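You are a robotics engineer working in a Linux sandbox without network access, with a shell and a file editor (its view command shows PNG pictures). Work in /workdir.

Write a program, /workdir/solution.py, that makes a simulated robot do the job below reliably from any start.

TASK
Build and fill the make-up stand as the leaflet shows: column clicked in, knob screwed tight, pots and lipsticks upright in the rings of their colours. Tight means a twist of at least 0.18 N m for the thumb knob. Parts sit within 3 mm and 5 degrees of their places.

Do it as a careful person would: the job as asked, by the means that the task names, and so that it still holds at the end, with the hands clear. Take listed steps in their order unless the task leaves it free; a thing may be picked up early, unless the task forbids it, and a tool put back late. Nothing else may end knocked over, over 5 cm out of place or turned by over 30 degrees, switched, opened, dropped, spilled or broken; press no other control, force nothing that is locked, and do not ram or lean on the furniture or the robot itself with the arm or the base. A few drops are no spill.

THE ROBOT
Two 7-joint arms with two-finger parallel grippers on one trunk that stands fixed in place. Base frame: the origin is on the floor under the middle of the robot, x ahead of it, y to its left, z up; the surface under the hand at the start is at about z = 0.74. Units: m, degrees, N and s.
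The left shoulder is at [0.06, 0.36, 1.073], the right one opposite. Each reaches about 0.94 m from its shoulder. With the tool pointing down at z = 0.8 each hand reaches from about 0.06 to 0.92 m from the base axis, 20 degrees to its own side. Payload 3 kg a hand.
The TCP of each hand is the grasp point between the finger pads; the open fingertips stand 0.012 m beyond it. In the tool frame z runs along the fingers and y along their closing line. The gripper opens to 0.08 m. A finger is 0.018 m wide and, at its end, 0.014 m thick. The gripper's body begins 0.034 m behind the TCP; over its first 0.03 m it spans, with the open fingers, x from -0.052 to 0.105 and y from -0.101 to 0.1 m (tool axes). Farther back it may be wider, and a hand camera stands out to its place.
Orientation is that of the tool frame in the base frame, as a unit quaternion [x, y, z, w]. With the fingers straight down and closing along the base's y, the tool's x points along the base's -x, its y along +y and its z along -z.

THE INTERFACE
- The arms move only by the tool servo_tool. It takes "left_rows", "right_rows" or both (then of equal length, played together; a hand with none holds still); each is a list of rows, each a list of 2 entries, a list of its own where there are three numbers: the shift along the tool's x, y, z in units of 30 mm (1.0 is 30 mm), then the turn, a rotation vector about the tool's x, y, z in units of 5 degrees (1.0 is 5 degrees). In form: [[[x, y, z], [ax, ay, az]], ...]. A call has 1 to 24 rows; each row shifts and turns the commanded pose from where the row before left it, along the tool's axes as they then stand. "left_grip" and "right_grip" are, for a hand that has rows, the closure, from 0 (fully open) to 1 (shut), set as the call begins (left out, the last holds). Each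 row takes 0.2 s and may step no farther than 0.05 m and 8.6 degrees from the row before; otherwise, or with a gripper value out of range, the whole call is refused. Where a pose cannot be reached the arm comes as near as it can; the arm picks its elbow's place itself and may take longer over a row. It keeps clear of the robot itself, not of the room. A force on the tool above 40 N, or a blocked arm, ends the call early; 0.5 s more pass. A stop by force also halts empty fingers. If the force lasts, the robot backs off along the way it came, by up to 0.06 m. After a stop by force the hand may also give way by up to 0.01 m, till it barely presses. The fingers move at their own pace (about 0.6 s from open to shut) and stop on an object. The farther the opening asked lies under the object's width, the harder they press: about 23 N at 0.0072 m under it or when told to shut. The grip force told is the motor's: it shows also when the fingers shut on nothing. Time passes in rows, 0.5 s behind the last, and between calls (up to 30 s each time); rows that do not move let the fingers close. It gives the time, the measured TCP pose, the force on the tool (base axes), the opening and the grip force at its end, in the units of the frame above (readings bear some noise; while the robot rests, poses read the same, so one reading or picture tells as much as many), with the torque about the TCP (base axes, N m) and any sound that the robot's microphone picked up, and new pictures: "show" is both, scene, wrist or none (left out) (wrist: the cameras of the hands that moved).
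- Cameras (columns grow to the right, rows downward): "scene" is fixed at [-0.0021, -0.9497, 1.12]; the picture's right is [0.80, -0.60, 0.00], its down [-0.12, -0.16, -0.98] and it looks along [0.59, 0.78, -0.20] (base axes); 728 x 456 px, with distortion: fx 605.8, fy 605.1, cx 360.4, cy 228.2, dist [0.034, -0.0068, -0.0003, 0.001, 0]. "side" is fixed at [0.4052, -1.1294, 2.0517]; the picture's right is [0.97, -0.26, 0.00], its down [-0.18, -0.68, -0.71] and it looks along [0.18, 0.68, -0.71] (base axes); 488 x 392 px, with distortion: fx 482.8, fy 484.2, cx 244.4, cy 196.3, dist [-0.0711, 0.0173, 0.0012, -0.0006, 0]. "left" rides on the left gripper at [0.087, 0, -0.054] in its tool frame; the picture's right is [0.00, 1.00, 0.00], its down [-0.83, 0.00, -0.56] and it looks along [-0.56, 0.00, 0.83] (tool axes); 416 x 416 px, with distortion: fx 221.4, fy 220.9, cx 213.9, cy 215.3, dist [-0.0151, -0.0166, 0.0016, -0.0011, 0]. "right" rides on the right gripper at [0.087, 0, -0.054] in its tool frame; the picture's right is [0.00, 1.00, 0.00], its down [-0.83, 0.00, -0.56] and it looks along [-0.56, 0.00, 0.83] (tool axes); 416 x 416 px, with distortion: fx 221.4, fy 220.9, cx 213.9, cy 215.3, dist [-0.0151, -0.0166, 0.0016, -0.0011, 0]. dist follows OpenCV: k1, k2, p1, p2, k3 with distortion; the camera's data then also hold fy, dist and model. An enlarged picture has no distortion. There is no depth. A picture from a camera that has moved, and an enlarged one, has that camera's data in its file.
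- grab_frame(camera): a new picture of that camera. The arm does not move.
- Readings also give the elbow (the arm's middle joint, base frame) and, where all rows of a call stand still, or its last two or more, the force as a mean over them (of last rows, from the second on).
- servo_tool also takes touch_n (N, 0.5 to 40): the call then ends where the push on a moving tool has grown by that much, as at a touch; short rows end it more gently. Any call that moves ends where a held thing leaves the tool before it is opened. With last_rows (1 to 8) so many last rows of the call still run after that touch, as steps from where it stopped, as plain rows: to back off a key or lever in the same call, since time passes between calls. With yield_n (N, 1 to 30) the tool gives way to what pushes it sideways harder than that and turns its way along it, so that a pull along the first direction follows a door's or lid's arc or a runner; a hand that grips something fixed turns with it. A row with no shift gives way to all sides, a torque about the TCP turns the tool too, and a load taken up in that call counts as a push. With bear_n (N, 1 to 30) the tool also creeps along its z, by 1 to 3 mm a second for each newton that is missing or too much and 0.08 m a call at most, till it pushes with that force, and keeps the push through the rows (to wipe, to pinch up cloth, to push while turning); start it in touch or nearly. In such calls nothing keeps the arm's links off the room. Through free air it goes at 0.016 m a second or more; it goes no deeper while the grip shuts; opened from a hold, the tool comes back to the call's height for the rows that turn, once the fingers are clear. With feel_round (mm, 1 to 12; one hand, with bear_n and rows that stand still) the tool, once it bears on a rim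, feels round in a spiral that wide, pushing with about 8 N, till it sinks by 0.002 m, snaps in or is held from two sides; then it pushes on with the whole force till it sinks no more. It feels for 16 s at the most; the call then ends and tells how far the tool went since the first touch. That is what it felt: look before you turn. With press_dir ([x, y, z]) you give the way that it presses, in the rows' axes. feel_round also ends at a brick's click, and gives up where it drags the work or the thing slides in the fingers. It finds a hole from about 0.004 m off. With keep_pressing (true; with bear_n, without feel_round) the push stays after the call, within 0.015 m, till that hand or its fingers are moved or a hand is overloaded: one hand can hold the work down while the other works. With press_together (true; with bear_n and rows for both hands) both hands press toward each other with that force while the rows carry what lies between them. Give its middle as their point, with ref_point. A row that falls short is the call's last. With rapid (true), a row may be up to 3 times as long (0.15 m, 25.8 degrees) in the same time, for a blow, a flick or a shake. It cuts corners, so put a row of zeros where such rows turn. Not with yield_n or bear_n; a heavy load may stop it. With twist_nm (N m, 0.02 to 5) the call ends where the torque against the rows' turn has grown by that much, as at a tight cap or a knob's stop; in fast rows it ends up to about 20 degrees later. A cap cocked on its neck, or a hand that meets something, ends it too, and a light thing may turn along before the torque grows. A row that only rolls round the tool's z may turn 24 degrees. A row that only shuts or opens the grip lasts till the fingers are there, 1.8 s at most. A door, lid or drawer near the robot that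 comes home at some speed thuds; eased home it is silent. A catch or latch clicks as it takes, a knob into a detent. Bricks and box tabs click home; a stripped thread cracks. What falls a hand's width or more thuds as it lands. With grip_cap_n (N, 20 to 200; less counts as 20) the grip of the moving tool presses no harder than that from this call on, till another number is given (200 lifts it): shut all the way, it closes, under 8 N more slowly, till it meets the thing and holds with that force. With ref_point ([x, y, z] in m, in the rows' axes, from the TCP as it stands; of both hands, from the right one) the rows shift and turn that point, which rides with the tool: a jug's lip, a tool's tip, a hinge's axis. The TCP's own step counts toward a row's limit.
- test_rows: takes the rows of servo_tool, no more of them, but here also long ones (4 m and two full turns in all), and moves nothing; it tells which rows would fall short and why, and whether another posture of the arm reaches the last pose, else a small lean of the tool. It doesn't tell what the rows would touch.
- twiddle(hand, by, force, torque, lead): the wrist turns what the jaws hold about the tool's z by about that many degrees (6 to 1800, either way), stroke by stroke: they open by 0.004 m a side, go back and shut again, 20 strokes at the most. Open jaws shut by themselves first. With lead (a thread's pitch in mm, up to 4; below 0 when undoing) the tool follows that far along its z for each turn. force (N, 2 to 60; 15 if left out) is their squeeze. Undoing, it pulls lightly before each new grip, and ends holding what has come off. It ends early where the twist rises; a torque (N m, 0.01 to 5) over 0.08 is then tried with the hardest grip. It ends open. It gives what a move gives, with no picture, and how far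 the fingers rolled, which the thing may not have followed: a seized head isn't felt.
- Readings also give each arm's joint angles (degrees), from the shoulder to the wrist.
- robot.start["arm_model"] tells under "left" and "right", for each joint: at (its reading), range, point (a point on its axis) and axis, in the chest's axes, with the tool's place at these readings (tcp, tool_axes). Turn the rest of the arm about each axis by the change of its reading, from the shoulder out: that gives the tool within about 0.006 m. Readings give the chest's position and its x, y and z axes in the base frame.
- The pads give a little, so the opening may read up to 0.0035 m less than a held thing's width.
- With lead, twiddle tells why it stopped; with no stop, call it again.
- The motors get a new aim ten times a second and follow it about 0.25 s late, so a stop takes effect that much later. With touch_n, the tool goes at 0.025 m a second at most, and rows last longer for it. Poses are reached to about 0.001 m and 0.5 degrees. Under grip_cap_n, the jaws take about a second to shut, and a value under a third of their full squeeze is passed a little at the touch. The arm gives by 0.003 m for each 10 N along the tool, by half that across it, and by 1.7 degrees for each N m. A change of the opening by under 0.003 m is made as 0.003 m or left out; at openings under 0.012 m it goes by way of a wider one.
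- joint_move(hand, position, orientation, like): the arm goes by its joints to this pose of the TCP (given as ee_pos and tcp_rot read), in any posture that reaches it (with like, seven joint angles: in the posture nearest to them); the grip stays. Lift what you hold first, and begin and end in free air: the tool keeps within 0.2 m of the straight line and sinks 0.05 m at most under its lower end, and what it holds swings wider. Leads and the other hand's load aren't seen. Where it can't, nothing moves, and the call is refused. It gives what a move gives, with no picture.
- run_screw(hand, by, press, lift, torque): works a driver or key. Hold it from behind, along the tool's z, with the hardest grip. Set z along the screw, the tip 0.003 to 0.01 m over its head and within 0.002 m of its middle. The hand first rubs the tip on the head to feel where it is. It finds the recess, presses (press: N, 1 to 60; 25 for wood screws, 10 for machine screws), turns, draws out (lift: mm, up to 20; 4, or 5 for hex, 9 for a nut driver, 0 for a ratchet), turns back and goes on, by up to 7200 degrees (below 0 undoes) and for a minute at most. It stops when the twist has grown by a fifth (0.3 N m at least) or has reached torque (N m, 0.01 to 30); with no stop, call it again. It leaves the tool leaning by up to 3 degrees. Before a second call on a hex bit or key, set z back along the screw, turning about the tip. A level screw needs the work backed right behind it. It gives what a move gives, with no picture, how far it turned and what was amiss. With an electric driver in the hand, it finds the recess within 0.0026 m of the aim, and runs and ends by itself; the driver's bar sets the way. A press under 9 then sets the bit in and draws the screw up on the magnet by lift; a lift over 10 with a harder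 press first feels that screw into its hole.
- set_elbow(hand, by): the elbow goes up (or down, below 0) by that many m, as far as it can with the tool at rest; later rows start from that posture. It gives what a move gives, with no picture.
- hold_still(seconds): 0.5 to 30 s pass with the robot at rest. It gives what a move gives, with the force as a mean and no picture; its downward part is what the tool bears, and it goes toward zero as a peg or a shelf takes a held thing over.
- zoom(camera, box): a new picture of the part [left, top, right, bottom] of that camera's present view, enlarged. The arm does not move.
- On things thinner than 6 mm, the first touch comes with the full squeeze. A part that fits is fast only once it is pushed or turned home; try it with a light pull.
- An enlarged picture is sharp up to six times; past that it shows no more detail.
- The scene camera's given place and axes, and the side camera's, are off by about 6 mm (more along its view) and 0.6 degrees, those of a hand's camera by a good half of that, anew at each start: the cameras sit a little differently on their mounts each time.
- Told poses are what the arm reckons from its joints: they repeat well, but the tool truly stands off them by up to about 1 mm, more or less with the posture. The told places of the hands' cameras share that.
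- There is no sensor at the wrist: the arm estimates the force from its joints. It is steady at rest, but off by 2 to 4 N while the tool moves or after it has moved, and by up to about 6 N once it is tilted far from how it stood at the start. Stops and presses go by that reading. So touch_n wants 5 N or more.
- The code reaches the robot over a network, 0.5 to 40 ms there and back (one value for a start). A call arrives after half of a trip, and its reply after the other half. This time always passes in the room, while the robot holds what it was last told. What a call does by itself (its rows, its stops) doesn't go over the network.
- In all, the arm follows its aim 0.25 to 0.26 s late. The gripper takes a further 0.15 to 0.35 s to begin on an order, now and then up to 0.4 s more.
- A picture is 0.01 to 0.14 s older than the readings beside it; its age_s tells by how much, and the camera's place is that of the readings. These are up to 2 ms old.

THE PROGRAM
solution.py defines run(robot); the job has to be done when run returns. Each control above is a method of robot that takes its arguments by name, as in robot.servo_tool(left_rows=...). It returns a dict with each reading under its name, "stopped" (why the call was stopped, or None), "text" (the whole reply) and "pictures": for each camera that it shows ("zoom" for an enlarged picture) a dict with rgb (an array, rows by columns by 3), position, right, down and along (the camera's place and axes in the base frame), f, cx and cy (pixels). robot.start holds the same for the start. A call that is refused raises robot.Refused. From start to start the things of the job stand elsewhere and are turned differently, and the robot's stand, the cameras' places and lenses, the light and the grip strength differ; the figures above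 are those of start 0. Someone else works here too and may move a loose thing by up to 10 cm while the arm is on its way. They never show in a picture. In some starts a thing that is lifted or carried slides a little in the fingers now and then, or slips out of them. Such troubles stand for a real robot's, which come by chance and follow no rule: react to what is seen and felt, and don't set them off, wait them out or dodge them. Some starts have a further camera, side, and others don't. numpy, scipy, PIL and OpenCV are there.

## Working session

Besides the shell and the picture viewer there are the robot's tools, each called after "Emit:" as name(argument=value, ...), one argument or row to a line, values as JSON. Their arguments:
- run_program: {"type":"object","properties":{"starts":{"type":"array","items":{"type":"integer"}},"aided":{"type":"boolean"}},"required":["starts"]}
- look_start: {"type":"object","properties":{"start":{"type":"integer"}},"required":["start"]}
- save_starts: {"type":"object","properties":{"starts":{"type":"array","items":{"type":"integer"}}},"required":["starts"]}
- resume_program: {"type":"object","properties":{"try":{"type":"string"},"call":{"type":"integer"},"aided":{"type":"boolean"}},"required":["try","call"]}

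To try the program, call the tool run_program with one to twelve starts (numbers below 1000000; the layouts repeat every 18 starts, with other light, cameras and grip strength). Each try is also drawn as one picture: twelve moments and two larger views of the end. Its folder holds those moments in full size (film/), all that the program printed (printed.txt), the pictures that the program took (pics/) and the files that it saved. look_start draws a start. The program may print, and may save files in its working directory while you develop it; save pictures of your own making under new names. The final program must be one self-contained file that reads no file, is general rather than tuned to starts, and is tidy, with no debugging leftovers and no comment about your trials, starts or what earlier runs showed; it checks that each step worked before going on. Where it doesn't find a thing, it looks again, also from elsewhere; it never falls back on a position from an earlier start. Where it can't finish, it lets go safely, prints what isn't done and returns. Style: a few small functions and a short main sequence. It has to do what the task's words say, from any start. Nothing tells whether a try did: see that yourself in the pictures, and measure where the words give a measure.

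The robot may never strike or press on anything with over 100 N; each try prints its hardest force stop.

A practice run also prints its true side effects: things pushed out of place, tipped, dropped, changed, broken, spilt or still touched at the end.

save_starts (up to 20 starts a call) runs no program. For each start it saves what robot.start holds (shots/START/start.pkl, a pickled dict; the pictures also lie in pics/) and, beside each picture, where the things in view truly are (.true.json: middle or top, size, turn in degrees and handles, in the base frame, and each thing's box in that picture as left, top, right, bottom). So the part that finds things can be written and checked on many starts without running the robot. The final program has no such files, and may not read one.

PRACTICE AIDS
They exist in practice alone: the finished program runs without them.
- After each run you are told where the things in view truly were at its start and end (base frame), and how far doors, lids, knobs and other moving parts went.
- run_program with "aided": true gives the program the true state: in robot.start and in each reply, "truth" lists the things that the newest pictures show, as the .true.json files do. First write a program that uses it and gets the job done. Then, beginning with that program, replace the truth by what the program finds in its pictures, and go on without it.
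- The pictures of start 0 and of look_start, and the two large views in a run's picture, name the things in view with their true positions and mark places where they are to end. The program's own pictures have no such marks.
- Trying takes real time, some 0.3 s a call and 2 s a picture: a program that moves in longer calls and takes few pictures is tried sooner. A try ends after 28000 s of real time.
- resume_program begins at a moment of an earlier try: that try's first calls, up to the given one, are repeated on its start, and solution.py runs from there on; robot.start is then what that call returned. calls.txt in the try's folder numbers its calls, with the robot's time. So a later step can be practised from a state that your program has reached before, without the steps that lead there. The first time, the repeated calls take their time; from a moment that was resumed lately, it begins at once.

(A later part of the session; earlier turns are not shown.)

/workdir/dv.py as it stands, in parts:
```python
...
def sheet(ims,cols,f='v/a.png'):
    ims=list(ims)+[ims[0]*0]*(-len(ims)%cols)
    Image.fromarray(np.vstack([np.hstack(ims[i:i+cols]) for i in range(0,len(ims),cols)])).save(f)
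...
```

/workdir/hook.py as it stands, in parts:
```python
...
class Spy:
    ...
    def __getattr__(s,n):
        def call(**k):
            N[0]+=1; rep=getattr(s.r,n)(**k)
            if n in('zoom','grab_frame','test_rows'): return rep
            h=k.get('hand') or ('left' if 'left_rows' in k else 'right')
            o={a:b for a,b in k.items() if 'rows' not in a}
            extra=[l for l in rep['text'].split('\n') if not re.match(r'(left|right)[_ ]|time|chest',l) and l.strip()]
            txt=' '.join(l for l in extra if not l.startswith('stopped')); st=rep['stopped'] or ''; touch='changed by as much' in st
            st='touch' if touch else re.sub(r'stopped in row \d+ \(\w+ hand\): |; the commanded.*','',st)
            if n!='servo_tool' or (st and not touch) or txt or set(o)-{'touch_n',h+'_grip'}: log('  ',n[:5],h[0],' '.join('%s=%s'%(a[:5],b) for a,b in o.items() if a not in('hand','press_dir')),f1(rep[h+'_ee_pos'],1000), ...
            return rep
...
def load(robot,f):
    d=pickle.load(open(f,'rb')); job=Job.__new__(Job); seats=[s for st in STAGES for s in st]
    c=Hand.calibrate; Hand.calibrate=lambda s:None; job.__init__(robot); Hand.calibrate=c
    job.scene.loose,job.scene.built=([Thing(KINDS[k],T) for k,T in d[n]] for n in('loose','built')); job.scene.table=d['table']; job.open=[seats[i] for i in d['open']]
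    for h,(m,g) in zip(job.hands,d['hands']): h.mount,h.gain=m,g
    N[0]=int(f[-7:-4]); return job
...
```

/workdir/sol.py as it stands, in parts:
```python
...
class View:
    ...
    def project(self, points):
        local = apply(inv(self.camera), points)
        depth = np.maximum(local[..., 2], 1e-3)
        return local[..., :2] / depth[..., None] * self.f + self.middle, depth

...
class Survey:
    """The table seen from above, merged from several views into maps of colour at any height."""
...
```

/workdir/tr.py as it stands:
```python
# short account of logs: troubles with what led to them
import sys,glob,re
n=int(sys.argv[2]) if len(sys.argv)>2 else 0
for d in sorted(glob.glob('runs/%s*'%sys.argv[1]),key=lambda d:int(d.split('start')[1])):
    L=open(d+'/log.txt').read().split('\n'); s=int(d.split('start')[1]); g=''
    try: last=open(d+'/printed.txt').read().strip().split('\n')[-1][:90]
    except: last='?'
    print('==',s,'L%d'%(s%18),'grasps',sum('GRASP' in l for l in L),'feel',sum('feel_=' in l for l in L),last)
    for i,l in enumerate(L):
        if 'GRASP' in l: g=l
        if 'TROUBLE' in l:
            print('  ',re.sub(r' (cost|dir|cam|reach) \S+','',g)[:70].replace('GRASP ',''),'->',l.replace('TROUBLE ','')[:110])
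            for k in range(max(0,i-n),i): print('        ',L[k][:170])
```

Emit:
run_program(
  starts=[109,110,111,112,114,115,118,120,122,123],
)

```text
start 109: the program ran to its end; ended at 1259 s after 610 calls; force stops 0; side effects: none; picture: runs/018_start109/film.png
truly, at the start (base frame, m): stand base middle [0.783, 0.087, 0.759], turned 155.0 degrees; pink balm pot middle [0.753, -0.145, 0.765], turned 117.0 degrees; green balm pot middle [0.917, -0.124, 0.758], turned 18.0 degrees; pink balm pot middle [0.828, -0.283, 0.765], turned -75.0 degrees; green balm pot middle [0.764, -0.272, 0.765], turned 11.0 degrees; bamboo divider middle [0.63, 0.496, 0.782], turned 7.0 degrees; bamboo divider middle [0.637, 0.439, 0.782], turned 7.0 degrees; bamboo divider middle [0.643, 0.381, 0.782], turned 7.0 degrees; bamboo divider middle [0.65, 0.324, 0.782], turned 7.0 degrees; upper deck middle [0.769, 0.474, 0.762], turned -83.0 degrees; red-cased lipstick middle [0.637, -0.231, 0.783], turned -166.0 degrees; purple-cased lipstick middle [0.67, -0.118, 0.783], turned -170.0 degrees; orange-cased lipstick middle [0.702, -0.277, 0.783], turned -91.0 degrees; red-cased lipstick middle [0.815, -0.149, 0.783], turned -55.0 degrees; purple-cased lipstick middle [0.684, -0.17, 0.783], turned 91.0 degrees; orange-cased lipstick middle [0.575, -0.233, 0.776], turned 175.0 degrees
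truly, at the end (base frame, m): stand base middle [0.644, 0.016, 0.759], turned 163.0 degrees; pink balm pot middle [0.694, 0.043, 0.776], turned -35.0 degrees; green balm pot middle [0.618, 0.066, 0.776], turned -45.0 degrees; pink balm pot middle [0.595, -0.011, 0.776], turned -47.0 degrees; green balm pot middle [0.671, -0.034, 0.776], turned 11.0 degrees; bamboo divider middle [0.629, -0.033, 0.793], turned -107.0 degrees; bamboo divider middle [0.675, 0.452, 0.793], turned 8.0 degrees; bamboo divider middle [0.595, 0.031, 0.793], turned 163.0 degrees; bamboo divider middle [0.693, 0.001, 0.793], turned -17.0 degrees; upper deck middle [0.762, 0.475, 0.762], turned -86.0 degrees; red-cased lipstick middle [0.637, -0.231, 0.783], turned -166.0 degrees; purple-cased lipstick middle [0.67, -0.118, 0.783], turned -170.0 degrees; orange-cased lipstick middle [0.702, -0.277, 0.783], turned -91.0 degrees; red-cased lipstick middle [0.815, -0.149, 0.783], turned -55.0 degrees; purple-cased lipstick middle [0.684, -0.17, 0.783], turned 91.0 degrees; orange-cased lipstick middle [0.575, -0.233, 0.776], turned 175.0 degrees
Looking again: the column does not click in.
Looking again: the divider does not go in.
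Looking again: the fingers missed the divider.
Looking again: the fingers missed the divider.
Looking again: the fingers missed the divider.
Looking again: the fingers missed the divider.
Not done: divider, deck, knob, red lipstick, purple lipstick, orange lipstick, red lipstick, purple lipstick, orange lipstick

start 110: the program ran to its end; ended at 1104 s after 566 calls; force stops 0; side effects: none; picture: runs/018_start110/film.png
truly, at the start (base frame, m): stand base middle [0.77, 0.121, 0.759], turned 125.0 degrees; pink balm pot middle [0.788, -0.122, 0.765], turned -89.0 degrees; green balm pot middle [0.929, -0.202, 0.758], turned 124.0 degrees; pink balm pot middle [0.93, -0.284, 0.758], turned -25.0 degrees; green balm pot middle [0.803, -0.212, 0.765], turned 77.0 degrees; bamboo divider middle [0.698, 0.514, 0.782], turned 2.0 degrees; bamboo divider middle [0.7, 0.456, 0.782], turned 2.0 degrees; bamboo divider middle [0.702, 0.398, 0.782], turned 2.0 degrees; bamboo divider middle [0.704, 0.34, 0.782], turned 2.0 degrees; upper deck middle [0.835, 0.48, 0.762], turned -88.0 degrees; red-cased lipstick middle [0.572, -0.179, 0.776], turned 75.0 degrees; purple-cased lipstick middle [0.582, -0.262, 0.776], turned -112.0 degrees; orange-cased lipstick middle [0.688, -0.175, 0.783], turned -88.0 degrees; red-cased lipstick middle [0.638, -0.256, 0.783], turned 177.0 degrees; purple-cased lipstick middle [0.671, -0.127, 0.783], turned 7.0 degrees; orange-cased lipstick middle [0.587, -0.136, 0.776], turned 9.0 degrees
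truly, at the end (base frame, m): stand base middle [0.642, 0.019, 0.759], turned 131.0 degrees; pink balm pot middle [0.698, 0.016, 0.776], turned 57.0 degrees; green balm pot middle [0.638, -0.037, 0.776], turned -166.0 degrees; pink balm pot middle [0.585, 0.024, 0.776], turned -41.0 degrees; green balm pot middle [0.646, 0.076, 0.776], turned -168.0 degrees; bamboo divider middle [0.608, 0.058, 0.793], turned -49.0 degrees; bamboo divider middle [0.675, -0.019, 0.793], turned -49.0 degrees; bamboo divider middle [0.602, -0.015, 0.793], turned -139.0 degrees; bamboo divider middle [0.681, 0.054, 0.793], turned 42.0 degrees; upper deck middle [0.642, 0.019, 0.858], turned -49.0 degrees; red-cased lipstick middle [0.61, 0.056, 0.886], turned 173.0 degrees; purple-cased lipstick middle [0.593, 0.01, 0.886], turned -147.0 degrees; orange-cased lipstick middle [0.658, 0.065, 0.886], turned -2.0 degrees; red-cased lipstick middle [0.674, -0.018, 0.886], turned 143.0 degrees; purple-cased lipstick middle [0.69, 0.029, 0.886], turned -28.0 degrees; orange-cased lipstick middle [0.626, -0.027, 0.886], turned 169.0 degrees
Looking again: the red lipstick is not in its seat.
Looking again: the red lipstick is not to be seen.
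Looking again: the red lipstick is not to be seen.
Looking again: the red lipstick is not to be seen.
Looking again: the red lipstick is not to be seen.
Looking again: the red lipstick is not to be seen.
Not done: red lipstick

start 111: the program ran to its end; ended at 546 s after 258 calls; force stops 0; side effects: none; picture: runs/018_start111/film.png
truly, at the start (base frame, m): stand base middle [0.712, 0.107, 0.759], turned 54.0 degrees; pink balm pot middle [0.748, -0.116, 0.765], turned -146.0 degrees; green balm pot middle [0.922, -0.143, 0.758], turned 77.0 degrees; pink balm pot middle [0.832, -0.285, 0.765], turned -74.0 degrees; green balm pot middle [0.811, -0.21, 0.765], turned -144.0 degrees; bamboo divider middle [0.632, 0.487, 0.782], turned -2.0 degrees; bamboo divider middle [0.63, 0.429, 0.782], turned -2.0 degrees; bamboo divider middle [0.629, 0.371, 0.782], turned -2.0 degrees; bamboo divider middle [0.627, 0.313, 0.782], turned -2.0 degrees; upper deck middle [0.767, 0.443, 0.762], turned -92.0 degrees; red-cased lipstick middle [0.585, -0.192, 0.776], turned 51.0 degrees; purple-cased lipstick middle [0.59, -0.144, 0.776], turned 165.0 degrees; orange-cased lipstick middle [0.705, -0.28, 0.783], turned -90.0 degrees; red-cased lipstick middle [0.58, -0.246, 0.776], turned -159.0 degrees; purple-cased lipstick middle [0.897, -0.289, 0.776], turned 87.0 degrees; orange-cased lipstick middle [0.77, -0.296, 0.783], turned 121.0 degrees
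truly, at the end (base frame, m): stand base middle [0.646, 0.016, 0.759], turned 56.0 degrees; pink balm pot middle [0.748, -0.116, 0.765], turned -146.0 degrees; green balm pot middle [0.922, -0.143, 0.758], turned 77.0 degrees; pink balm pot middle [0.832, -0.285, 0.765], turned -74.0 degrees; green balm pot middle [0.811, -0.21, 0.765], turned -144.0 degrees; bamboo divider middle [0.632, 0.487, 0.782], turned -2.0 degrees; bamboo divider middle [0.63, 0.429, 0.782], turned -2.0 degrees; bamboo divider middle [0.629, 0.371, 0.782], turned -2.0 degrees; bamboo divider middle [0.627, 0.313, 0.782], turned -2.0 degrees; upper deck middle [0.767, 0.443, 0.762], turned -92.0 degrees; red-cased lipstick middle [0.585, -0.192, 0.776], turned 51.0 degrees; purple-cased lipstick middle [0.59, -0.144, 0.776], turned 165.0 degrees; orange-cased lipstick middle [0.705, -0.28, 0.783], turned -90.0 degrees; red-cased lipstick middle [0.58, -0.246, 0.776], turned -159.0 degrees; purple-cased lipstick middle [0.897, -0.289, 0.776], turned 87.0 degrees; orange-cased lipstick middle [0.77, -0.296, 0.783], turned 121.0 degrees
Looking again: the column has slipped in the fingers.
Looking again: the column has slipped in the fingers.
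Looking again: the column has slipped in the fingers.
Looking again: the column has slipped in the fingers.
Looking again: the column sits badly in the hand.
Looking again: the left hand did not get there: stopped in row 5 (left hand): the arm was blocked; the commanded pose is now the measured one.
Not done: column, pink pot, green pot, pink pot, green pot, divider, divider, divider, divider, deck, knob, red lipstick, purple lipstick, orange lipstick, red lipstick, purple lipstick, orange lipstick

start 112: the program ran to its end; ended at 1152 s after 581 calls; force stops 0; side effects: none; picture: runs/018_start112/film.png
truly, at the start (base frame, m): stand base middle [0.756, 0.163, 0.759], turned -1.0 degrees; pink balm pot middle [0.78, -0.085, 0.765], turned -120.0 degrees; green balm pot middle [0.926, -0.22, 0.758], turned 152.0 degrees; pink balm pot middle [0.832, -0.235, 0.765], turned -74.0 degrees; green balm pot middle [0.805, -0.158, 0.765], turned 139.0 degrees; bamboo divider middle [0.652, 0.546, 0.782], turned 0.0 degrees; bamboo divider middle [0.653, 0.488, 0.782], turned 0.0 degrees; bamboo divider middle [0.653, 0.43, 0.782], turned 0.0 degrees; bamboo divider middle [0.653, 0.372, 0.782], turned 0.0 degrees; upper deck middle [0.789, 0.508, 0.762], turned -90.0 degrees; red-cased lipstick middle [0.763, -0.249, 0.783], turned -98.0 degrees; purple-cased lipstick middle [0.671, -0.099, 0.783], turned -145.0 degrees; orange-cased lipstick middle [0.573, -0.232, 0.776], turned 41.0 degrees; red-cased lipstick middle [0.621, -0.22, 0.783], turned -93.0 degrees; purple-cased lipstick middle [0.572, -0.114, 0.776], turned 40.0 degrees; orange-cased lipstick middle [0.716, -0.208, 0.783], turned -149.0 degrees
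truly, at the end (base frame, m): stand base middle [0.655, 0.065, 0.759], turned -18.0 degrees; pink balm pot middle [0.605, 0.038, 0.776], turned 25.0 degrees; green balm pot middle [0.63, 0.115, 0.776], turned 87.0 degrees; pink balm pot middle [0.706, 0.091, 0.776], turned -122.0 degrees; green balm pot middle [0.681, 0.015, 0.776], turned 16.0 degrees; bamboo divider middle [0.606, 0.08, 0.793], turned 162.0 degrees; bamboo divider middle [0.705, 0.049, 0.793], turned -18.0 degrees; bamboo divider middle [0.671, 0.114, 0.793], turned 72.0 degrees; bamboo divider middle [0.64, 0.016, 0.793], turned -108.0 degrees; upper deck middle [0.656, 0.065, 0.858], turned -17.0 degrees; red-cased lipstick middle [0.702, 0.05, 0.886], turned -116.0 degrees; purple-cased lipstick middle [0.692, 0.098, 0.886], turned -133.0 degrees; orange-cased lipstick middle [0.645, 0.113, 0.886], turned -37.0 degrees; red-cased lipstick middle [0.609, 0.079, 0.886], turned -111.0 degrees; purple-cased lipstick middle [0.62, 0.032, 0.886], turned -83.0 degrees; orange-cased lipstick middle [0.667, 0.017, 0.886], turned -45.0 degrees
Looking again: the column has slipped in the fingers.
Looking again: the column does not click in.
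The stand is built and filled.

start 114: the program ran to its end; ended at 1182 s after 614 calls; force stops 0; side effects: none; picture: runs/018_start114/film.png
truly, at the start (base frame, m): stand base middle [0.707, 0.004, 0.759], turned 133.0 degrees; pink balm pot middle [0.82, -0.254, 0.765], turned 101.0 degrees; green balm pot middle [0.911, -0.285, 0.758], turned -93.0 degrees; pink balm pot middle [0.832, -0.385, 0.765], turned -74.0 degrees; green balm pot middle [0.741, -0.331, 0.765], turned -124.0 degrees; bamboo divider middle [0.64, 0.41, 0.782], turned -1.0 degrees; bamboo divider middle [0.639, 0.352, 0.782], turned -1.0 degrees; bamboo divider middle [0.638, 0.294, 0.782], turned -1.0 degrees; bamboo divider middle [0.637, 0.236, 0.782], turned -1.0 degrees; upper deck middle [0.775, 0.369, 0.762], turned -91.0 degrees; red-cased lipstick middle [0.589, -0.234, 0.776], turned -171.0 degrees; purple-cased lipstick middle [0.684, -0.281, 0.783], turned -105.0 degrees; orange-cased lipstick middle [0.57, -0.326, 0.776], turned -24.0 degrees; red-cased lipstick middle [0.587, -0.377, 0.776], turned -14.0 degrees; purple-cased lipstick middle [0.705, -0.24, 0.783], turned -90.0 degrees; orange-cased lipstick middle [0.725, -0.392, 0.783], turned 41.0 degrees
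truly, at the end (base frame, m): stand base middle [0.644, -0.004, 0.759], turned 136.0 degrees; pink balm pot middle [0.588, -0.005, 0.776], turned -124.0 degrees; green balm pot middle [0.645, -0.061, 0.776], turned -1.0 degrees; pink balm pot middle [0.702, -0.004, 0.776], turned -148.0 degrees; green balm pot middle [0.644, 0.052, 0.776], turned -109.0 degrees; bamboo divider middle [0.685, 0.038, 0.803], turned 46.0 degrees; bamboo divider middle [0.682, -0.041, 0.793], turned -44.0 degrees; bamboo divider middle [0.608, -0.041, 0.793], turned -134.0 degrees; bamboo divider middle [0.607, 0.032, 0.793], turned 135.0 degrees; upper deck middle [0.644, -0.005, 0.858], turned -44.0 degrees; red-cased lipstick middle [0.609, 0.03, 0.886], turned 161.0 degrees; purple-cased lipstick middle [0.691, 0.009, 0.886], turned -89.0 degrees; orange-cased lipstick middle [0.656, 0.043, 0.886], turned 52.0 degrees; red-cased lipstick middle [0.679, -0.039, 0.886], turned -118.0 degrees; purple-cased lipstick middle [0.597, -0.018, 0.886], turned -59.0 degrees; orange-cased lipstick middle [0.632, -0.052, 0.886], turned 72.0 degrees
Looking again: the column has slipped in the fingers.
Looking again: the purple lipstick is not in its seat.
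Looking again: the purple lipstick is not to be seen.
Looking again: the purple lipstick is not where it was.
Looking again: the purple lipstick is not to be seen.
Looking again: the purple lipstick is not to be seen.
Not done: purple lipstick

start 115: the program ran to its end; ended at 703 s after 404 calls; force stops 0; side effects: none; picture: runs/018_start115/film.png
truly, at the start (base frame, m): stand base middle [0.77, 0.045, 0.759], turned -90.0 degrees; pink balm pot middle [0.641, -0.297, 0.765], turned 162.0 degrees; green balm pot middle [0.871, -0.095, 0.758], turned -20.0 degrees; pink balm pot middle [0.804, -0.355, 0.765], turned 33.0 degrees; green balm pot middle [0.793, -0.198, 0.765], turned 173.0 degrees; bamboo divider middle [0.689, 0.47, 0.782], turned 9.0 degrees; bamboo divider middle [0.698, 0.413, 0.782], turned 9.0 degrees; bamboo divider middle [0.708, 0.356, 0.782], turned 9.0 degrees; bamboo divider middle [0.717, 0.299, 0.782], turned 9.0 degrees; upper deck middle [0.829, 0.454, 0.762], turned -81.0 degrees; red-cased lipstick middle [0.747, -0.334, 0.783], turned 57.0 degrees; purple-cased lipstick middle [0.573, -0.223, 0.776], turned 152.0 degrees; orange-cased lipstick middle [0.637, -0.217, 0.783], turned 153.0 degrees; red-cased lipstick middle [0.632, -0.166, 0.783], turned -147.0 degrees; purple-cased lipstick middle [0.571, -0.289, 0.776], turned 126.0 degrees; orange-cased lipstick middle [0.696, -0.301, 0.783], turned 134.0 degrees
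truly, at the end (base frame, m): stand base middle [0.647, 0.001, 0.759], turned -65.0 degrees; pink balm pot middle [0.594, 0.02, 0.776], turned 157.0 degrees; green balm pot middle [0.628, -0.053, 0.776], turned 12.0 degrees; pink balm pot middle [0.7, -0.018, 0.776], turned 28.0 degrees; green balm pot middle [0.667, 0.054, 0.776], turned -87.0 degrees; bamboo divider middle [0.67, -0.046, 0.793], turned -64.0 degrees; bamboo divider middle [0.636, 0.369, 0.753], turned -2.0 degrees; bamboo divider middle [0.695, 0.024, 0.793], turned 26.0 degrees; bamboo divider middle [0.6, -0.022, 0.793], turned -154.0 degrees; upper deck middle [0.829, 0.454, 0.762], turned -81.0 degrees; red-cased lipstick middle [0.747, -0.334, 0.783], turned 57.0 degrees; purple-cased lipstick middle [0.573, -0.223, 0.776], turned 152.0 degrees; orange-cased lipstick middle [0.637, -0.217, 0.783], turned 153.0 degrees; red-cased lipstick middle [0.632, -0.166, 0.783], turned -147.0 degrees; purple-cased lipstick middle [0.571, -0.289, 0.776], turned 126.0 degrees; orange-cased lipstick middle [0.696, -0.301, 0.783], turned 134.0 degrees
Looking again: the column has slipped in the fingers.
Looking again: the green pot has slipped out of the fingers.
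Looking again: the divider has slipped out of the fingers.
Looking again: the fingers missed the divider.
Looking again: the fingers missed the divider.
Looking again: the fingers missed the divider.
Not done: divider, deck, knob, red lipstick, purple lipstick, orange lipstick, red lipstick, purple lipstick, orange lipstick

start 118: the program ran to its end; ended at 343 s after 167 calls; force stops 0; side effects: none; picture: runs/018_start118/film.png
truly, at the start (base frame, m): stand base middle [0.759, 0.023, 0.759], turned 29.0 degrees; pink balm pot middle [0.812, -0.2, 0.765], turned -159.0 degrees; green balm pot middle [0.933, -0.169, 0.758], turned 113.0 degrees; pink balm pot middle [0.92, -0.338, 0.758], turned -131.0 degrees; green balm pot middle [0.806, -0.338, 0.765], turned 72.0 degrees; bamboo divider middle [0.623, 0.434, 0.782], turned 0.0 degrees; bamboo divider middle [0.623, 0.376, 0.782], turned 0.0 degrees; bamboo divider middle [0.623, 0.318, 0.782], turned 0.0 degrees; bamboo divider middle [0.624, 0.26, 0.782], turned 0.0 degrees; upper deck middle [0.759, 0.395, 0.762], turned -90.0 degrees; red-cased lipstick middle [0.672, -0.279, 0.783], turned 120.0 degrees; purple-cased lipstick middle [0.583, -0.34, 0.776], turned 70.0 degrees; orange-cased lipstick middle [0.732, -0.203, 0.783], turned -13.0 degrees; red-cased lipstick middle [0.646, -0.355, 0.783], turned 107.0 degrees; purple-cased lipstick middle [0.582, -0.183, 0.776], turned 39.0 degrees; orange-cased lipstick middle [0.742, -0.244, 0.783], turned 167.0 degrees
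truly, at the end (base frame, m): stand base middle [0.648, 0.003, 0.759], turned 30.0 degrees; pink balm pot middle [0.812, -0.2, 0.765], turned -159.0 degrees; green balm pot middle [0.933, -0.169, 0.758], turned 113.0 degrees; pink balm pot middle [0.92, -0.338, 0.758], turned -131.0 degrees; green balm pot middle [0.806, -0.338, 0.765], turned 72.0 degrees; bamboo divider middle [0.623, 0.434, 0.782], turned 0.0 degrees; bamboo divider middle [0.623, 0.376, 0.782], turned 0.0 degrees; bamboo divider middle [0.623, 0.318, 0.782], turned 0.0 degrees; bamboo divider middle [0.624, 0.26, 0.782], turned 0.0 degrees; upper deck middle [0.759, 0.395, 0.762], turned -90.0 degrees; red-cased lipstick middle [0.672, -0.279, 0.783], turned 120.0 degrees; purple-cased lipstick middle [0.583, -0.34, 0.776], turned 70.0 degrees; orange-cased lipstick middle [0.732, -0.203, 0.783], turned -13.0 degrees; red-cased lipstick middle [0.646, -0.355, 0.783], turned 107.0 degrees; purple-cased lipstick middle [0.582, -0.183, 0.776], turned 39.0 degrees; orange-cased lipstick middle [0.742, -0.244, 0.783], turned 167.0 degrees
Looking again: the left hand did not get there: stopped in row 13 (left hand): the arm was blocked; the commanded pose is now the measured one.
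Looking again: the left hand did not get there: stopped in row 21 (left hand): the arm was blocked; the commanded pose is now the measured one.
Looking again: the left hand did not get there: stopped in row 21 (left hand): the arm was blocked; the commanded pose is now the measured one.
Looking again: the left hand did not get there: stopped in row 21 (left hand): the arm was blocked (hand on something outside); the commanded pose is now the measured one.
Looking again: the left hand did not get there: stopped in row 21 (left hand): the arm was blocked; the commanded pose is now the measured one.
Looking again: the left hand did not get there: stopped in row 21 (left hand): the arm was blocked; the commanded pose is now the measured one.
Not done: column, pink pot, green pot, pink pot, green pot, divider, divider, divider, divider, deck, knob, red lipstick, purple lipstick, orange lipstick, red lipstick, purple lipstick, orange lipstick

start 120: the program ran to its end; ended at 484 s after 231 calls; force stops 5, the hardest at 54 N; side effects: none; picture: runs/018_start120/film.png
truly, at the start (base frame, m): stand base middle [0.72, -0.04, 0.759], turned 66.0 degrees; pink balm pot middle [0.58, -0.252, 0.758], turned 69.0 degrees; green balm pot middle [0.936, -0.197, 0.758], turned 148.0 degrees; pink balm pot middle [0.801, -0.376, 0.765], turned 70.0 degrees; green balm pot middle [0.574, -0.326, 0.758], turned 72.0 degrees; bamboo divider middle [0.681, 0.411, 0.782], turned 3.0 degrees; bamboo divider middle [0.684, 0.353, 0.782], turned 3.0 degrees; bamboo divider middle [0.687, 0.295, 0.782], turned 3.0 degrees; bamboo divider middle [0.69, 0.238, 0.782], turned 3.0 degrees; upper deck middle [0.819, 0.38, 0.762], turned -87.0 degrees; red-cased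 lipstick middle [0.729, -0.318, 0.783], turned 151.0 degrees; purple-cased lipstick middle [0.65, -0.24, 0.783], turned -90.0 degrees; orange-cased lipstick middle [0.699, -0.28, 0.783], turned 5.0 degrees; red-cased lipstick middle [0.746, -0.357, 0.783], turned -56.0 degrees; purple-cased lipstick middle [0.587, -0.391, 0.776], turned -131.0 degrees; orange-cased lipstick middle [0.662, -0.275, 0.783], turned 10.0 degrees
truly, at the end (base frame, m): stand base middle [0.647, -0.002, 0.759], turned 66.0 degrees; pink balm pot middle [0.58, -0.252, 0.758], turned 69.0 degrees; green balm pot middle [0.936, -0.197, 0.758], turned 148.0 degrees; pink balm pot middle [0.801, -0.376, 0.765], turned 70.0 degrees; green balm pot middle [0.574, -0.326, 0.758], turned 72.0 degrees; bamboo divider middle [0.681, 0.411, 0.782], turned 3.0 degrees; bamboo divider middle [0.684, 0.353, 0.782], turned 3.0 degrees; bamboo divider middle [0.687, 0.295, 0.782], turned 3.0 degrees; bamboo divider middle [0.69, 0.238, 0.782], turned 3.0 degrees; upper deck middle [0.819, 0.38, 0.762], turned -87.0 degrees; red-cased lipstick middle [0.729, -0.318, 0.783], turned 151.0 degrees; purple-cased lipstick middle [0.65, -0.24, 0.783], turned -90.0 degrees; orange-cased lipstick middle [0.699, -0.28, 0.783], turned 5.0 degrees; red-cased lipstick middle [0.746, -0.357, 0.783], turned -56.0 degrees; purple-cased lipstick middle [0.587, -0.391, 0.776], turned -131.0 degrees; orange-cased lipstick middle [0.662, -0.275, 0.783], turned 10.0 degrees
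Looking again: the left hand did not get there: stopped in row 24 (left hand): the force on the tool passed its limit at 47 N (the readings are from after the stop); the commanded pose is now the measured one.
Looking again: the left hand did not get there: stopped in row 23 (left hand): the force on the tool passed its limit at 54 N (the readings are from after the stop); the commanded pose is now the measured one.
Looking again: the left hand did not get there: stopped in row 24 (left hand): the force on the tool passed its limit at 46 N (the readings are from after the stop); the commanded pose is now the measured one.
Looking again: the left hand did not get there: stopped in row 22 (left hand): the force on the tool passed its limit at 43 N (the readings are from after the stop); the commanded pose is now the measured one.
Looking again: the fingers missed the column.
Looking again: the left hand did not get there: stopped in row 11 (left hand): the force on the tool passed its limit at 40 N (the readings are from after the stop); the commanded pose is now the measured one.
Not done: column, pink pot, green pot, pink pot, green pot, divider, divider, divider, divider, deck, knob, red lipstick, purple lipstick, orange lipstick, red lipstick, purple lipstick, orange lipstick

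start 122: the program ran to its end; ended at 1289 s after 632 calls; force stops 0; side effects: none; picture: runs/018_start122/film.png
truly, at the start (base frame, m): stand base middle [0.703, 0.208, 0.759], turned 79.0 degrees; pink balm pot middle [0.738, -0.029, 0.765], turned -94.0 degrees; green balm pot middle [0.886, 0.065, 0.758], turned -62.0 degrees; pink balm pot middle [0.761, -0.168, 0.765], turned 130.0 degrees; green balm pot middle [0.81, -0.093, 0.765], turned 102.0 degrees; bamboo divider middle [0.693, 0.623, 0.782], turned -6.0 degrees; bamboo divider middle [0.687, 0.565, 0.782], turned -6.0 degrees; bamboo divider middle [0.682, 0.507, 0.782], turned -6.0 degrees; bamboo divider middle [0.676, 0.45, 0.782], turned -6.0 degrees; upper deck middle [0.825, 0.571, 0.762], turned -96.0 degrees; red-cased lipstick middle [0.923, -0.21, 0.776], turned 12.0 degrees; purple-cased lipstick middle [0.64, -0.206, 0.783], turned 168.0 degrees; orange-cased lipstick middle [0.724, -0.089, 0.783], turned 25.0 degrees; red-cased lipstick middle [0.585, -0.03, 0.776], turned -56.0 degrees; purple-cased lipstick middle [0.581, -0.174, 0.776], turned -21.0 degrees; orange-cased lipstick middle [0.679, -0.061, 0.783], turned 59.0 degrees
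truly, at the end (base frame, m): stand base middle [0.604, 0.108, 0.759], turned 64.0 degrees; pink balm pot middle [0.587, 0.161, 0.776], turned -60.0 degrees; green balm pot middle [0.659, 0.125, 0.776], turned 159.0 degrees; pink balm pot middle [0.623, 0.054, 0.776], turned 30.0 degrees; green balm pot middle [0.551, 0.09, 0.776], turned 72.0 degrees; bamboo divider middle [0.557, 0.131, 0.793], turned 153.0 degrees; bamboo divider middle [0.627, 0.154, 0.793], turned 63.0 degrees; bamboo divider middle [0.582, 0.062, 0.793], turned -116.0 degrees; bamboo divider middle [0.65, 0.085, 0.793], turned -26.0 degrees; upper deck middle [0.604, 0.107, 0.858], turned -116.0 degrees; red-cased lipstick middle [0.978, -0.111, 0.75], turned -41.0 degrees; purple-cased lipstick middle [0.577, 0.148, 0.886], turned -53.0 degrees; orange-cased lipstick middle [0.652, 0.11, 0.886], turned -137.0 degrees; red-cased lipstick middle [0.626, 0.151, 0.886], turned -53.0 degrees; purple-cased lipstick middle [0.631, 0.066, 0.886], turned 148.0 degrees; orange-cased lipstick middle [0.555, 0.104, 0.886], turned -88.0 degrees
Looking again: the divider does not go in.
Looking again: the red lipstick has slipped out of the fingers.
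Looking again: the red lipstick is out of reach.
Looking again: the red lipstick is out of reach.
Looking again: the red lipstick is out of reach.
Looking again: the red lipstick is out of reach.
Not done: red lipstick

start 123: the program ran to its end; ended at 984 s after 502 calls; force stops 0; side effects: none; picture: runs/018_start123/film.png
truly, at the start (base frame, m): stand base middle [0.785, 0.071, 0.759], turned 45.0 degrees; pink balm pot middle [0.749, -0.116, 0.765], turned 36.0 degrees; green balm pot middle [0.927, -0.151, 0.758], turned 103.0 degrees; pink balm pot middle [0.832, -0.285, 0.765], turned -74.0 degrees; green balm pot middle [0.777, -0.218, 0.765], turned -12.0 degrees; bamboo divider middle [0.698, 0.512, 0.782], turned -18.0 degrees; bamboo divider middle [0.68, 0.457, 0.782], turned -18.0 degrees; bamboo divider middle [0.662, 0.402, 0.782], turned -18.0 degrees; bamboo divider middle [0.644, 0.347, 0.782], turned -18.0 degrees; upper deck middle [0.824, 0.427, 0.762], turned -83.0 degrees; red-cased lipstick middle [0.711, -0.255, 0.783], turned 10.0 degrees; purple-cased lipstick middle [0.582, -0.278, 0.776], turned -65.0 degrees; orange-cased lipstick middle [0.748, -0.314, 0.783], turned -133.0 degrees; red-cased lipstick middle [0.922, -0.305, 0.776], turned 15.0 degrees; purple-cased lipstick middle [0.654, -0.167, 0.783], turned 131.0 degrees; orange-cased lipstick middle [0.581, -0.228, 0.776], turned 157.0 degrees
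truly, at the end (base frame, m): stand base middle [0.639, 0.017, 0.759], turned 49.0 degrees; pink balm pot middle [0.635, 0.074, 0.776], turned 160.0 degrees; green balm pot middle [0.695, 0.021, 0.776], turned -119.0 degrees; pink balm pot middle [0.643, -0.039, 0.776], turned -174.0 degrees; green balm pot middle [0.582, 0.012, 0.776], turned 83.0 degrees; bamboo divider middle [0.599, 0.051, 0.793], turned 140.0 degrees; bamboo divider middle [0.673, 0.057, 0.793], turned 49.0 degrees; bamboo divider middle [0.678, -0.017, 0.793], turned -41.0 degrees; bamboo divider middle [0.605, -0.022, 0.793], turned -131.0 degrees; upper deck middle [0.639, 0.017, 0.858], turned -130.0 degrees; red-cased lipstick middle [0.67, 0.055, 0.886], turned 61.0 degrees; purple-cased lipstick middle [0.655, -0.029, 0.886], turned -46.0 degrees; orange-cased lipstick middle [0.59, 0.026, 0.886], turned 53.0 degrees; red-cased lipstick middle [0.607, -0.02, 0.886], turned 64.0 degrees; purple-cased lipstick middle [0.622, 0.063, 0.886], turned -105.0 degrees; orange-cased lipstick middle [0.687, 0.008, 0.886], turned -3.0 degrees
The stand is built and filled.
```

```bash
cd /workdir && python3 tr.py 018 | cut -c1-170 | awk '!(seen[$0 prev]++)' | grep -v "not to be seen" | sed 's/the commanded.*//' | head -70
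```

```text
== 109 L1 grasps 17 feel 13 Not done: divider, deck, knob, red lipstick, purple lipstick, orange lipstick, red lipstic
   [136] column left tilt 40 at (805.3 167.4 759.3) -> [163] the column does not click in
   [387] divider left tilt 0 at (627.7 445.1 810.3) -> [456] the divider does not go in
   [481] divider right tilt 0 at (597.2 -268.0 802.5) -> [488] the fingers missed the divider
   [537] divider right tilt 0 at (597.4 -264.3 802.6) -> [546] the fingers missed the divider
   [569] divider left tilt 0 at (634.8 547.1 803.3) -> [576] the fingers missed the divider
   [598] divider left tilt 0 at (669.8 547.3 802.9) -> [605] the fingers missed the divider
== 110 L2 grasps 18 feel 6 Not done: red lipstick
   [340] red lipstick left tilt 0 at (570.7 -179.9 800.5) -> [367] the red lipstick is not in its seat
== 111 L3 grasps 7 feel 0 Not done: column, pink pot, green pot, pink pot, green pot, divider, divider, divider, div
   [62] column left tilt 20 at (895.5 357.3 770.1) -> [71] the column has slipped in the fingers
   [96] column left tilt 20 at (898.3 350.8 770.2) -> [105] the column has slipped in the fingers
   [130] column left tilt 20 at (903.0 345.5 770.0) -> [139] the column has slipped in the fingers
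   [164] column left tilt 20 at (910.9 341.2 769.7) -> [173] the column has slipped in the fingers
   [198] column left tilt 35 at (913.3 340.5 768.2) -> [208] the column sits badly in the hand
   [234] column left tilt 35 at (916.7 341.4 768.6) -> [247] the left hand did not get there: stopped in row 5 (left hand): the arm was blocked; 
== 112 L4 grasps 21 feel 6 The stand is built and filled.
   [35] column left tilt 35 at (886.4 345.5 767.2) -> [45] the column has slipped in the fingers
   [88] column left tilt 40 at (786.4 236.4 759.3) -> [115] the column does not click in
== 114 L6 grasps 20 feel 7 Not done: purple lipstick
   [34] column left tilt 35 at (906.5 218.5 767.9) -> [44] the column has slipped in the fingers
   [452] purple lipstick right tilt 0 at (702.9 -240.7 807.4) -> [476] the purple lipstick is not in its seat
   [566] purple lipstick right tilt 30 at (602.5 -106.1 800.1) -> [569] the purple lipstick is not where it was
== 115 L7 grasps 15 feel 1 Not done: divider, deck, knob, red lipstick, purple lipstick, orange lipstick, red lipstic
   [34] column left tilt 45 at (878.5 145.2 767.1) -> [44] the column has slipped in the fingers
   [172] green pot right tilt 30 at (868.7 -96.1 774.8) -> [183] the green pot has slipped out of the fingers
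   [303] divider left tilt 0 at (683.1 410.4 808.7) -> [311] the divider has slipped out of the fingers
   [333] divider left tilt 0 at (731.4 526.0 803.7) -> [340] the fingers missed the divider
   [362] divider left tilt 15 at (600.4 -263.9 802.6) -> [370] the fingers missed the divider
   [392] divider right tilt 0 at (764.4 -383.8 803.9) -> [399] the fingers missed the divider
== 118 L10 grasps 8 feel 0 Not done: column, pink pot, green pot, pink pot, green pot, divider, divider, divider, div
   [51] column left tilt 40 at (701.5 592.0 759.3) -> [54] the left hand did not get there: stopped in row 13 (left hand): the arm was blocked; 
   [74] column left tilt 40 at (700.8 591.0 759.7) -> [76] the left hand did not get there: stopped in row 21 (left hand): the arm was blocked; 
   [96] column left tilt 40 at (700.8 590.7 760.1) -> [98] the left hand did not get there: stopped in row 21 (left hand): the arm was blocked; 
   [118] column left tilt 40 at (700.7 590.9 759.9) -> [120] the left hand did not get there: stopped in row 21 (left hand): the arm was blocked (hand on something o
   [140] column left tilt 40 at (700.9 590.5 759.9) -> [142] the left hand did not get there: stopped in row 21 (left hand): the arm was blocked; 
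   [162] column left tilt 40 at (700.4 591.5 760.2) -> [164] the left hand did not get there: stopped in row 21 (left hand): the arm was blocked; 
== 120 L12 grasps 8 feel 0 Not done: column, pink pot, green pot, pink pot, green pot, divider, divider, divider, div
   [34] column left tilt 20 at (850.7 137.2 770.1) -> [45] the left hand did not get there: stopped in row 24 (left hand): the force on the tool passed its limit at
   [70] column left tilt 20 at (850.8 137.7 770.4) -> [81] the left hand did not get there: stopped in row 23 (left hand): the force on the tool passed its limit at
   [107] column left tilt 20 at (851.8 137.1 770.5) -> [118] the left hand did not get there: stopped in row 24 (left hand): the force on the tool passed its limit a
   [144] column left tilt 20 at (853.3 136.5 770.7) -> [155] the left hand did not get there: stopped in row 22 (left hand): the force on the tool passed its limit a
   [180] column left tilt 20 at (855.0 136.5 770.2) -> [188] the fingers missed the column
   [226] column left tilt 40 at (648.3 543.7 759.3) -> [228] the left hand did not get there: stopped in row 11 (left hand): the force on the tool passed its limit a
== 122 L14 grasps 19 feel 13 Not done: red lipstick
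   [218] divider left tilt 0 at (684.2 564.3 810.1) -> [285] the divider does not go in
   [538] red lipstick right tilt 30 at (920.1 -209.6 807.5) -> [549] the red lipstick has slipped out of the fingers
   [538] red lipstick right tilt 30 at (920.1 -209.6 807.5) -> [570] the red lipstick is out of reach
   [538] red lipstick right tilt 30 at (920.1 -209.6 807.5) -> [590] the red lipstick is out of reach
   [538] red lipstick right tilt 30 at (920.1 -209.6 807.5) -> [610] the red lipstick is out of reach
   [538] red lipstick right tilt 30 at (920.1 -209.6 807.5) -> [630] the red lipstick is out of reach
== 123 L15 grasps 20 feel 5 The stand is built and filled.
```

```bash
cd /workdir && grep -n -B14 -A3 "does not click" runs/018_start109/log.txt | cut -c1-200; echo; sed -n 1,22p runs/018_start111/log.txt | cut -c1-170
```

```text
16-[134] lower 0.3 (0.5 0.7) Fz -1
17-[136] GRASP column left cost 3.8 tilt 40 dir 20 cam 20 reach 0.648 at (805.3 167.4 759.3)
18-[140] fit column m0.71 (2.6 1.2 1.6) yaw -0.1 at (883.0 195.9 758.6)
19-[143] lower -0.0 (-0.1 0.2) Fz -2
20-[146] held column m0.72 (0.7 -0.0 0.1) (0.1 0.4 0.1)
21-[146] held column m0.63 (-0.0 -0.1 0.4) (0.0 0.8 0.1)
22-[149] fit base m0.87 (-0.7 0.6 -0.7) yaw 0.1 at (651.9 21.1 758.4)
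23-[153] held column m0.77 (-0.2 0.1 0.7) (-0.0 0.7 -0.1)
24-[154] fit base m0.85 (0.6 0.4 -0.6) yaw -0.3 at (652.5 21.5 757.7)
25-[159] lower 6.6 (1.2 -1.0) Fz -2
26-[160]    servo l bear_=8 feel_=4 (650.4 21.1 843.2) F (-0.1 0.2 -1.4) w34.1  
27-[161] lower -2.1 (0.5 -0.2) Fz -2
28-[162] lower -1.2 (0.1 0.2) Fz -1
29-[163] lower -0.2 (0.3 -0.2) Fz 10
30:[163] TROUBLE the column does not click in
31-[168] lower 0.2 (-0.3 -0.5) Fz 1
32-[190] GRASP column left cost 2.3 tilt 40 dir 19 cam 19 reach 0.648 at (805.6 167.7 761.5)
33-[194] fit column m0.66 (2.1 1.7 1.0) yaw 0.2 at (883.1 196.0 760.2)

[23] GRASP base left cost 0.0 tilt 0 dir -19 cam 74 reach 0.522 at (618.4 131.9 781.8)
[26] fit base m0.79 (2.5 1.9 -1.4) yaw -0.2 at (711.5 108.6 758.4)
[29] lower 0.1 (-0.1 0.2) Fz 3
[34] fit base m0.83 (-1.0 2.5 0.1) yaw 0.5 at (645.5 17.9 759.0)
[38] fit column m0.55 (2.2 2.4 0.2) yaw 0.9 at (929.3 366.3 758.6)
[40] lower -2.3 (0.8 0.1) Fz 8
[62] GRASP column left cost 17.8 tilt 20 dir -49 cam 131 reach 0.716 at (895.5 357.3 770.1)
[65] fit column m0.81 (0.7 4.0 -1.2) yaw 0.4 at (897.8 368.1 757.6)
[68] lower -0.0 (0.1 0.7) Fz 0
[71] held column m0.29 (-0.9 -0.1 -1.0) (0.1 1.1 0.0)
[71] TROUBLE the column has slipped in the fingers
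[75] lower -0.1 (0.6 0.0) Fz 1
[96] GRASP column left cost 15.5 tilt 20 dir -35 cam 145 reach 0.709 at (898.3 350.8 770.2)
[99] fit column m0.72 (0.5 3.4 -1.1) yaw 0.5 at (898.7 361.2 757.7)
[102] lower -0.1 (-0.1 0.0) Fz 2
[105] held column m0.25 (-2.2 -0.1 -0.4) (0.1 0.8 -0.1)
[105] TROUBLE the column has slipped in the fingers
[109] lower -0.1 (0.5 0.3) Fz 6
[130] GRASP column left cost 13.0 tilt 20 dir -18 cam 162 reach 0.706 at (903.0 345.5 770.0)
[133] fit column m0.70 (0.3 2.6 -0.8) yaw -0.1 at (901.2 354.9 757.9)
[136] lower -0.1 (0.1 0.1) Fz 1
[139] held column m0.25 (-2.9 -0.1 0.8) (0.2 -0.6 0.0)
```

```bash
cd /workdir && ls runs/018_start118 runs/018_start118/film | head -70 | tr '\n' ' '; grep -n -A3 "^\[5[14]\]" runs/018_start118/log.txt | cut -c1-220 | head -8; sed -n 7,16p runs/018_start120/log.txt | cut -c1-200
```

```text
runs/018_start118: calls.txt film film.png fit_026_base.jpg fit_026_base.pkl fit_034_base.jpg fit_034_base.pkl fit_038_column.jpg fit_038_column.pkl fit_044_column.jpg fit_044_column.pkl fit_047_column.jpg fit_047_column.pkl log.txt pics printed.txt solution.py state_023.pkl state_034.pkl state_051.pkl state_074.pkl state_096.pkl state_118.pkl state_140.pkl state_162.pkl views_023.pkl views_074.pkl views_096.pkl views_118.pkl views_140.pkl views_162.pkl  runs/018_start118/film: 00_0s.png 01_18s.png 02_46s.png 03_65s.png 04_81s.png 05_103s.png 06_116s.png 07_147s.png 08_192s.png 09_238s.png 10_286s.png 11_343s.png 11:[51] GRASP column left cost 5.0 tilt 40 dir -60 cam -60 reach 0.615 at (701.5 592.0 759.3)
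12:[54]    servo l  (703.9 586.6 1001.0) F (-2.0 0.3 0.6) w45.9 the arm was blocked the left wrist leant on something, up to 18 N stops so far: 1
13:[54] TROUBLE the left hand did not get there: stopped in row 13 (left hand): the arm was blocked; the commanded pose is now the measured one
14-[55]    servo l  (704.1 586.5 1001.1) F (-1.9 0.5 0.4) w45.9  the left wrist leant on something, up to 9 N stops so far: 1
15-[56]    servo r  (449.8 -500.3 1080.0) F (-0.7 0.1 -1.2) w80.0  the left wrist leant on something, up to 9 N stops so far: 1
16-[57]    servo l left_=0.0 (704.0 586.3 1001.1) F (-1.9 0.5 0.4) w80.0  the left wrist leant on something, up to 9 N stops so far: 1
[41] lower 0.2 (0.6 0.4) Fz -1
[44] held column m0.80 (-0.6 0.0 0.8) (0.1 0.2 0.2)
[45]    servo l  (620.0 520.6 999.0) F (-2.7 -7.2 0.3) w33.8 the force on the tool passed its limit at 47 N (the readings are from after the stop) stops so far: 1, the hardest at 47 N
[45] TROUBLE the left hand did not get there: stopped in row 24 (left hand): the force on the tool passed its limit at 47 N (the readings are from after the stop); the commanded pose is now the measur
[46]    servo l  (620.3 520.7 998.9) F (-2.3 -3.5 -0.9) w33.8  stops so far: 1, the hardest at 47 N
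[47]    servo l  (849.8 138.0 810.8) F (-1.7 -0.1 -1.5) w33.6  stops so far: 1, the hardest at 47 N
[48]    servo l touch=7 (850.3 138.9 775.3) F (-1.2 -1.2 -0.8) w33.6  stops so far: 1, the hardest at 47 N
[49]    servo l touch=7 (850.2 137.9 769.3) F (-3.3 -0.7 0.8) w33.6 touch stops so far: 1, the hardest at 47 N
[49] lower 0.1 (0.5 -0.4) Fz 1
[50]    servo l left_=0.42999999999999994 (850.2 137.9 769.3) F (-2.9 -0.6 0.5) w45.6  stops so far: 1, the hardest at 47 N
```

View /workdir/runs/018_start120/film.png

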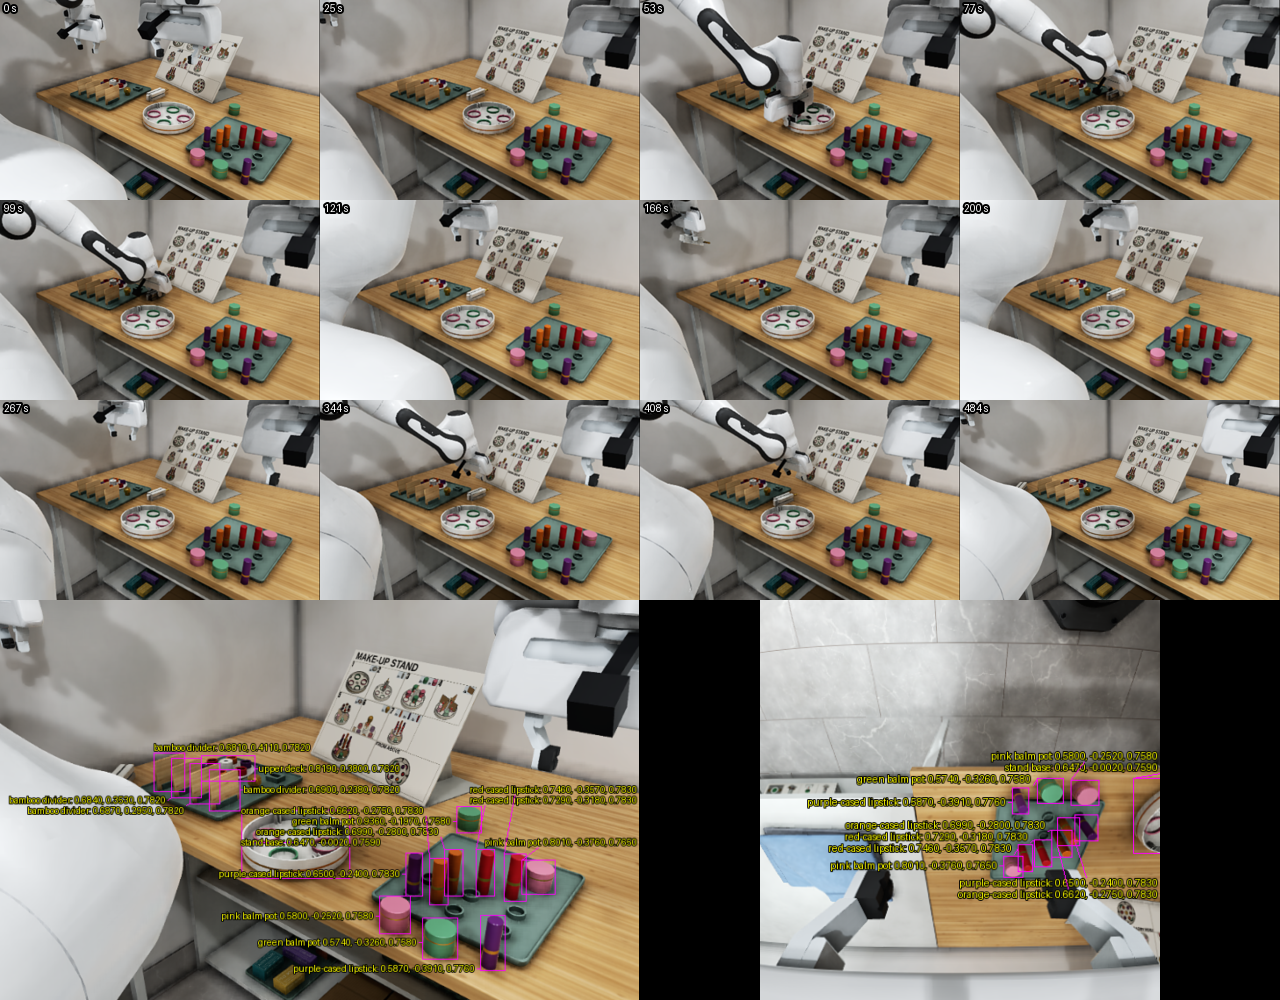

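```bash
cd /workdir && cat > t17.py <<'E'
from dv import *
import glob
ims=[]
for s in (120,118,122):
    f=sorted(glob.glob(f'runs/018_start{s}/views_*.pkl'))[0]; V=pickle.load(open(f,'rb')); S=Survey(V)
    j=np.nonzero(S.table.any(0))[0]; i=np.nonzero(S.table.any(1))[0]; ye=S.GRID[0,j[-1],1]; print(s,'table y',S.GRID[0,j[0],1].round(3),ye.round(3),'x',S.GRID[i[0],0,0].round(3),S.GRID[i[-1],0,0].round(3))
    v=V[2]; im=(v.rgb.clip(0,1)*255).astype('u1').copy()
    for dy,c in((0,(255,0,0)),(.05,(0,255,0)),(.1,(0,0,255)),(.15,(255,255,0))):
        for x in np.arange(-.3,.9,.05):
            u=v.project(np.array([x,ye+dy,0]))[0]; cv2.circle(im,tuple(u.astype(int).tolist()),1,c,-1)
    ims.append(cv2.resize(im,(430,430)))
sheet(ims,3)
E
python3 t17.py; grep -n "^45\|^ *45" runs/018_start120/calls.txt | cut -c1-300
```

```text
120 table y -0.58 0.606 x 0.542 1.08
118 table y -0.566 0.654 x 0.54 1.08
122 table y -0.412 0.808 x 0.536 1.08
45:45 87.7 s servo_tool
```

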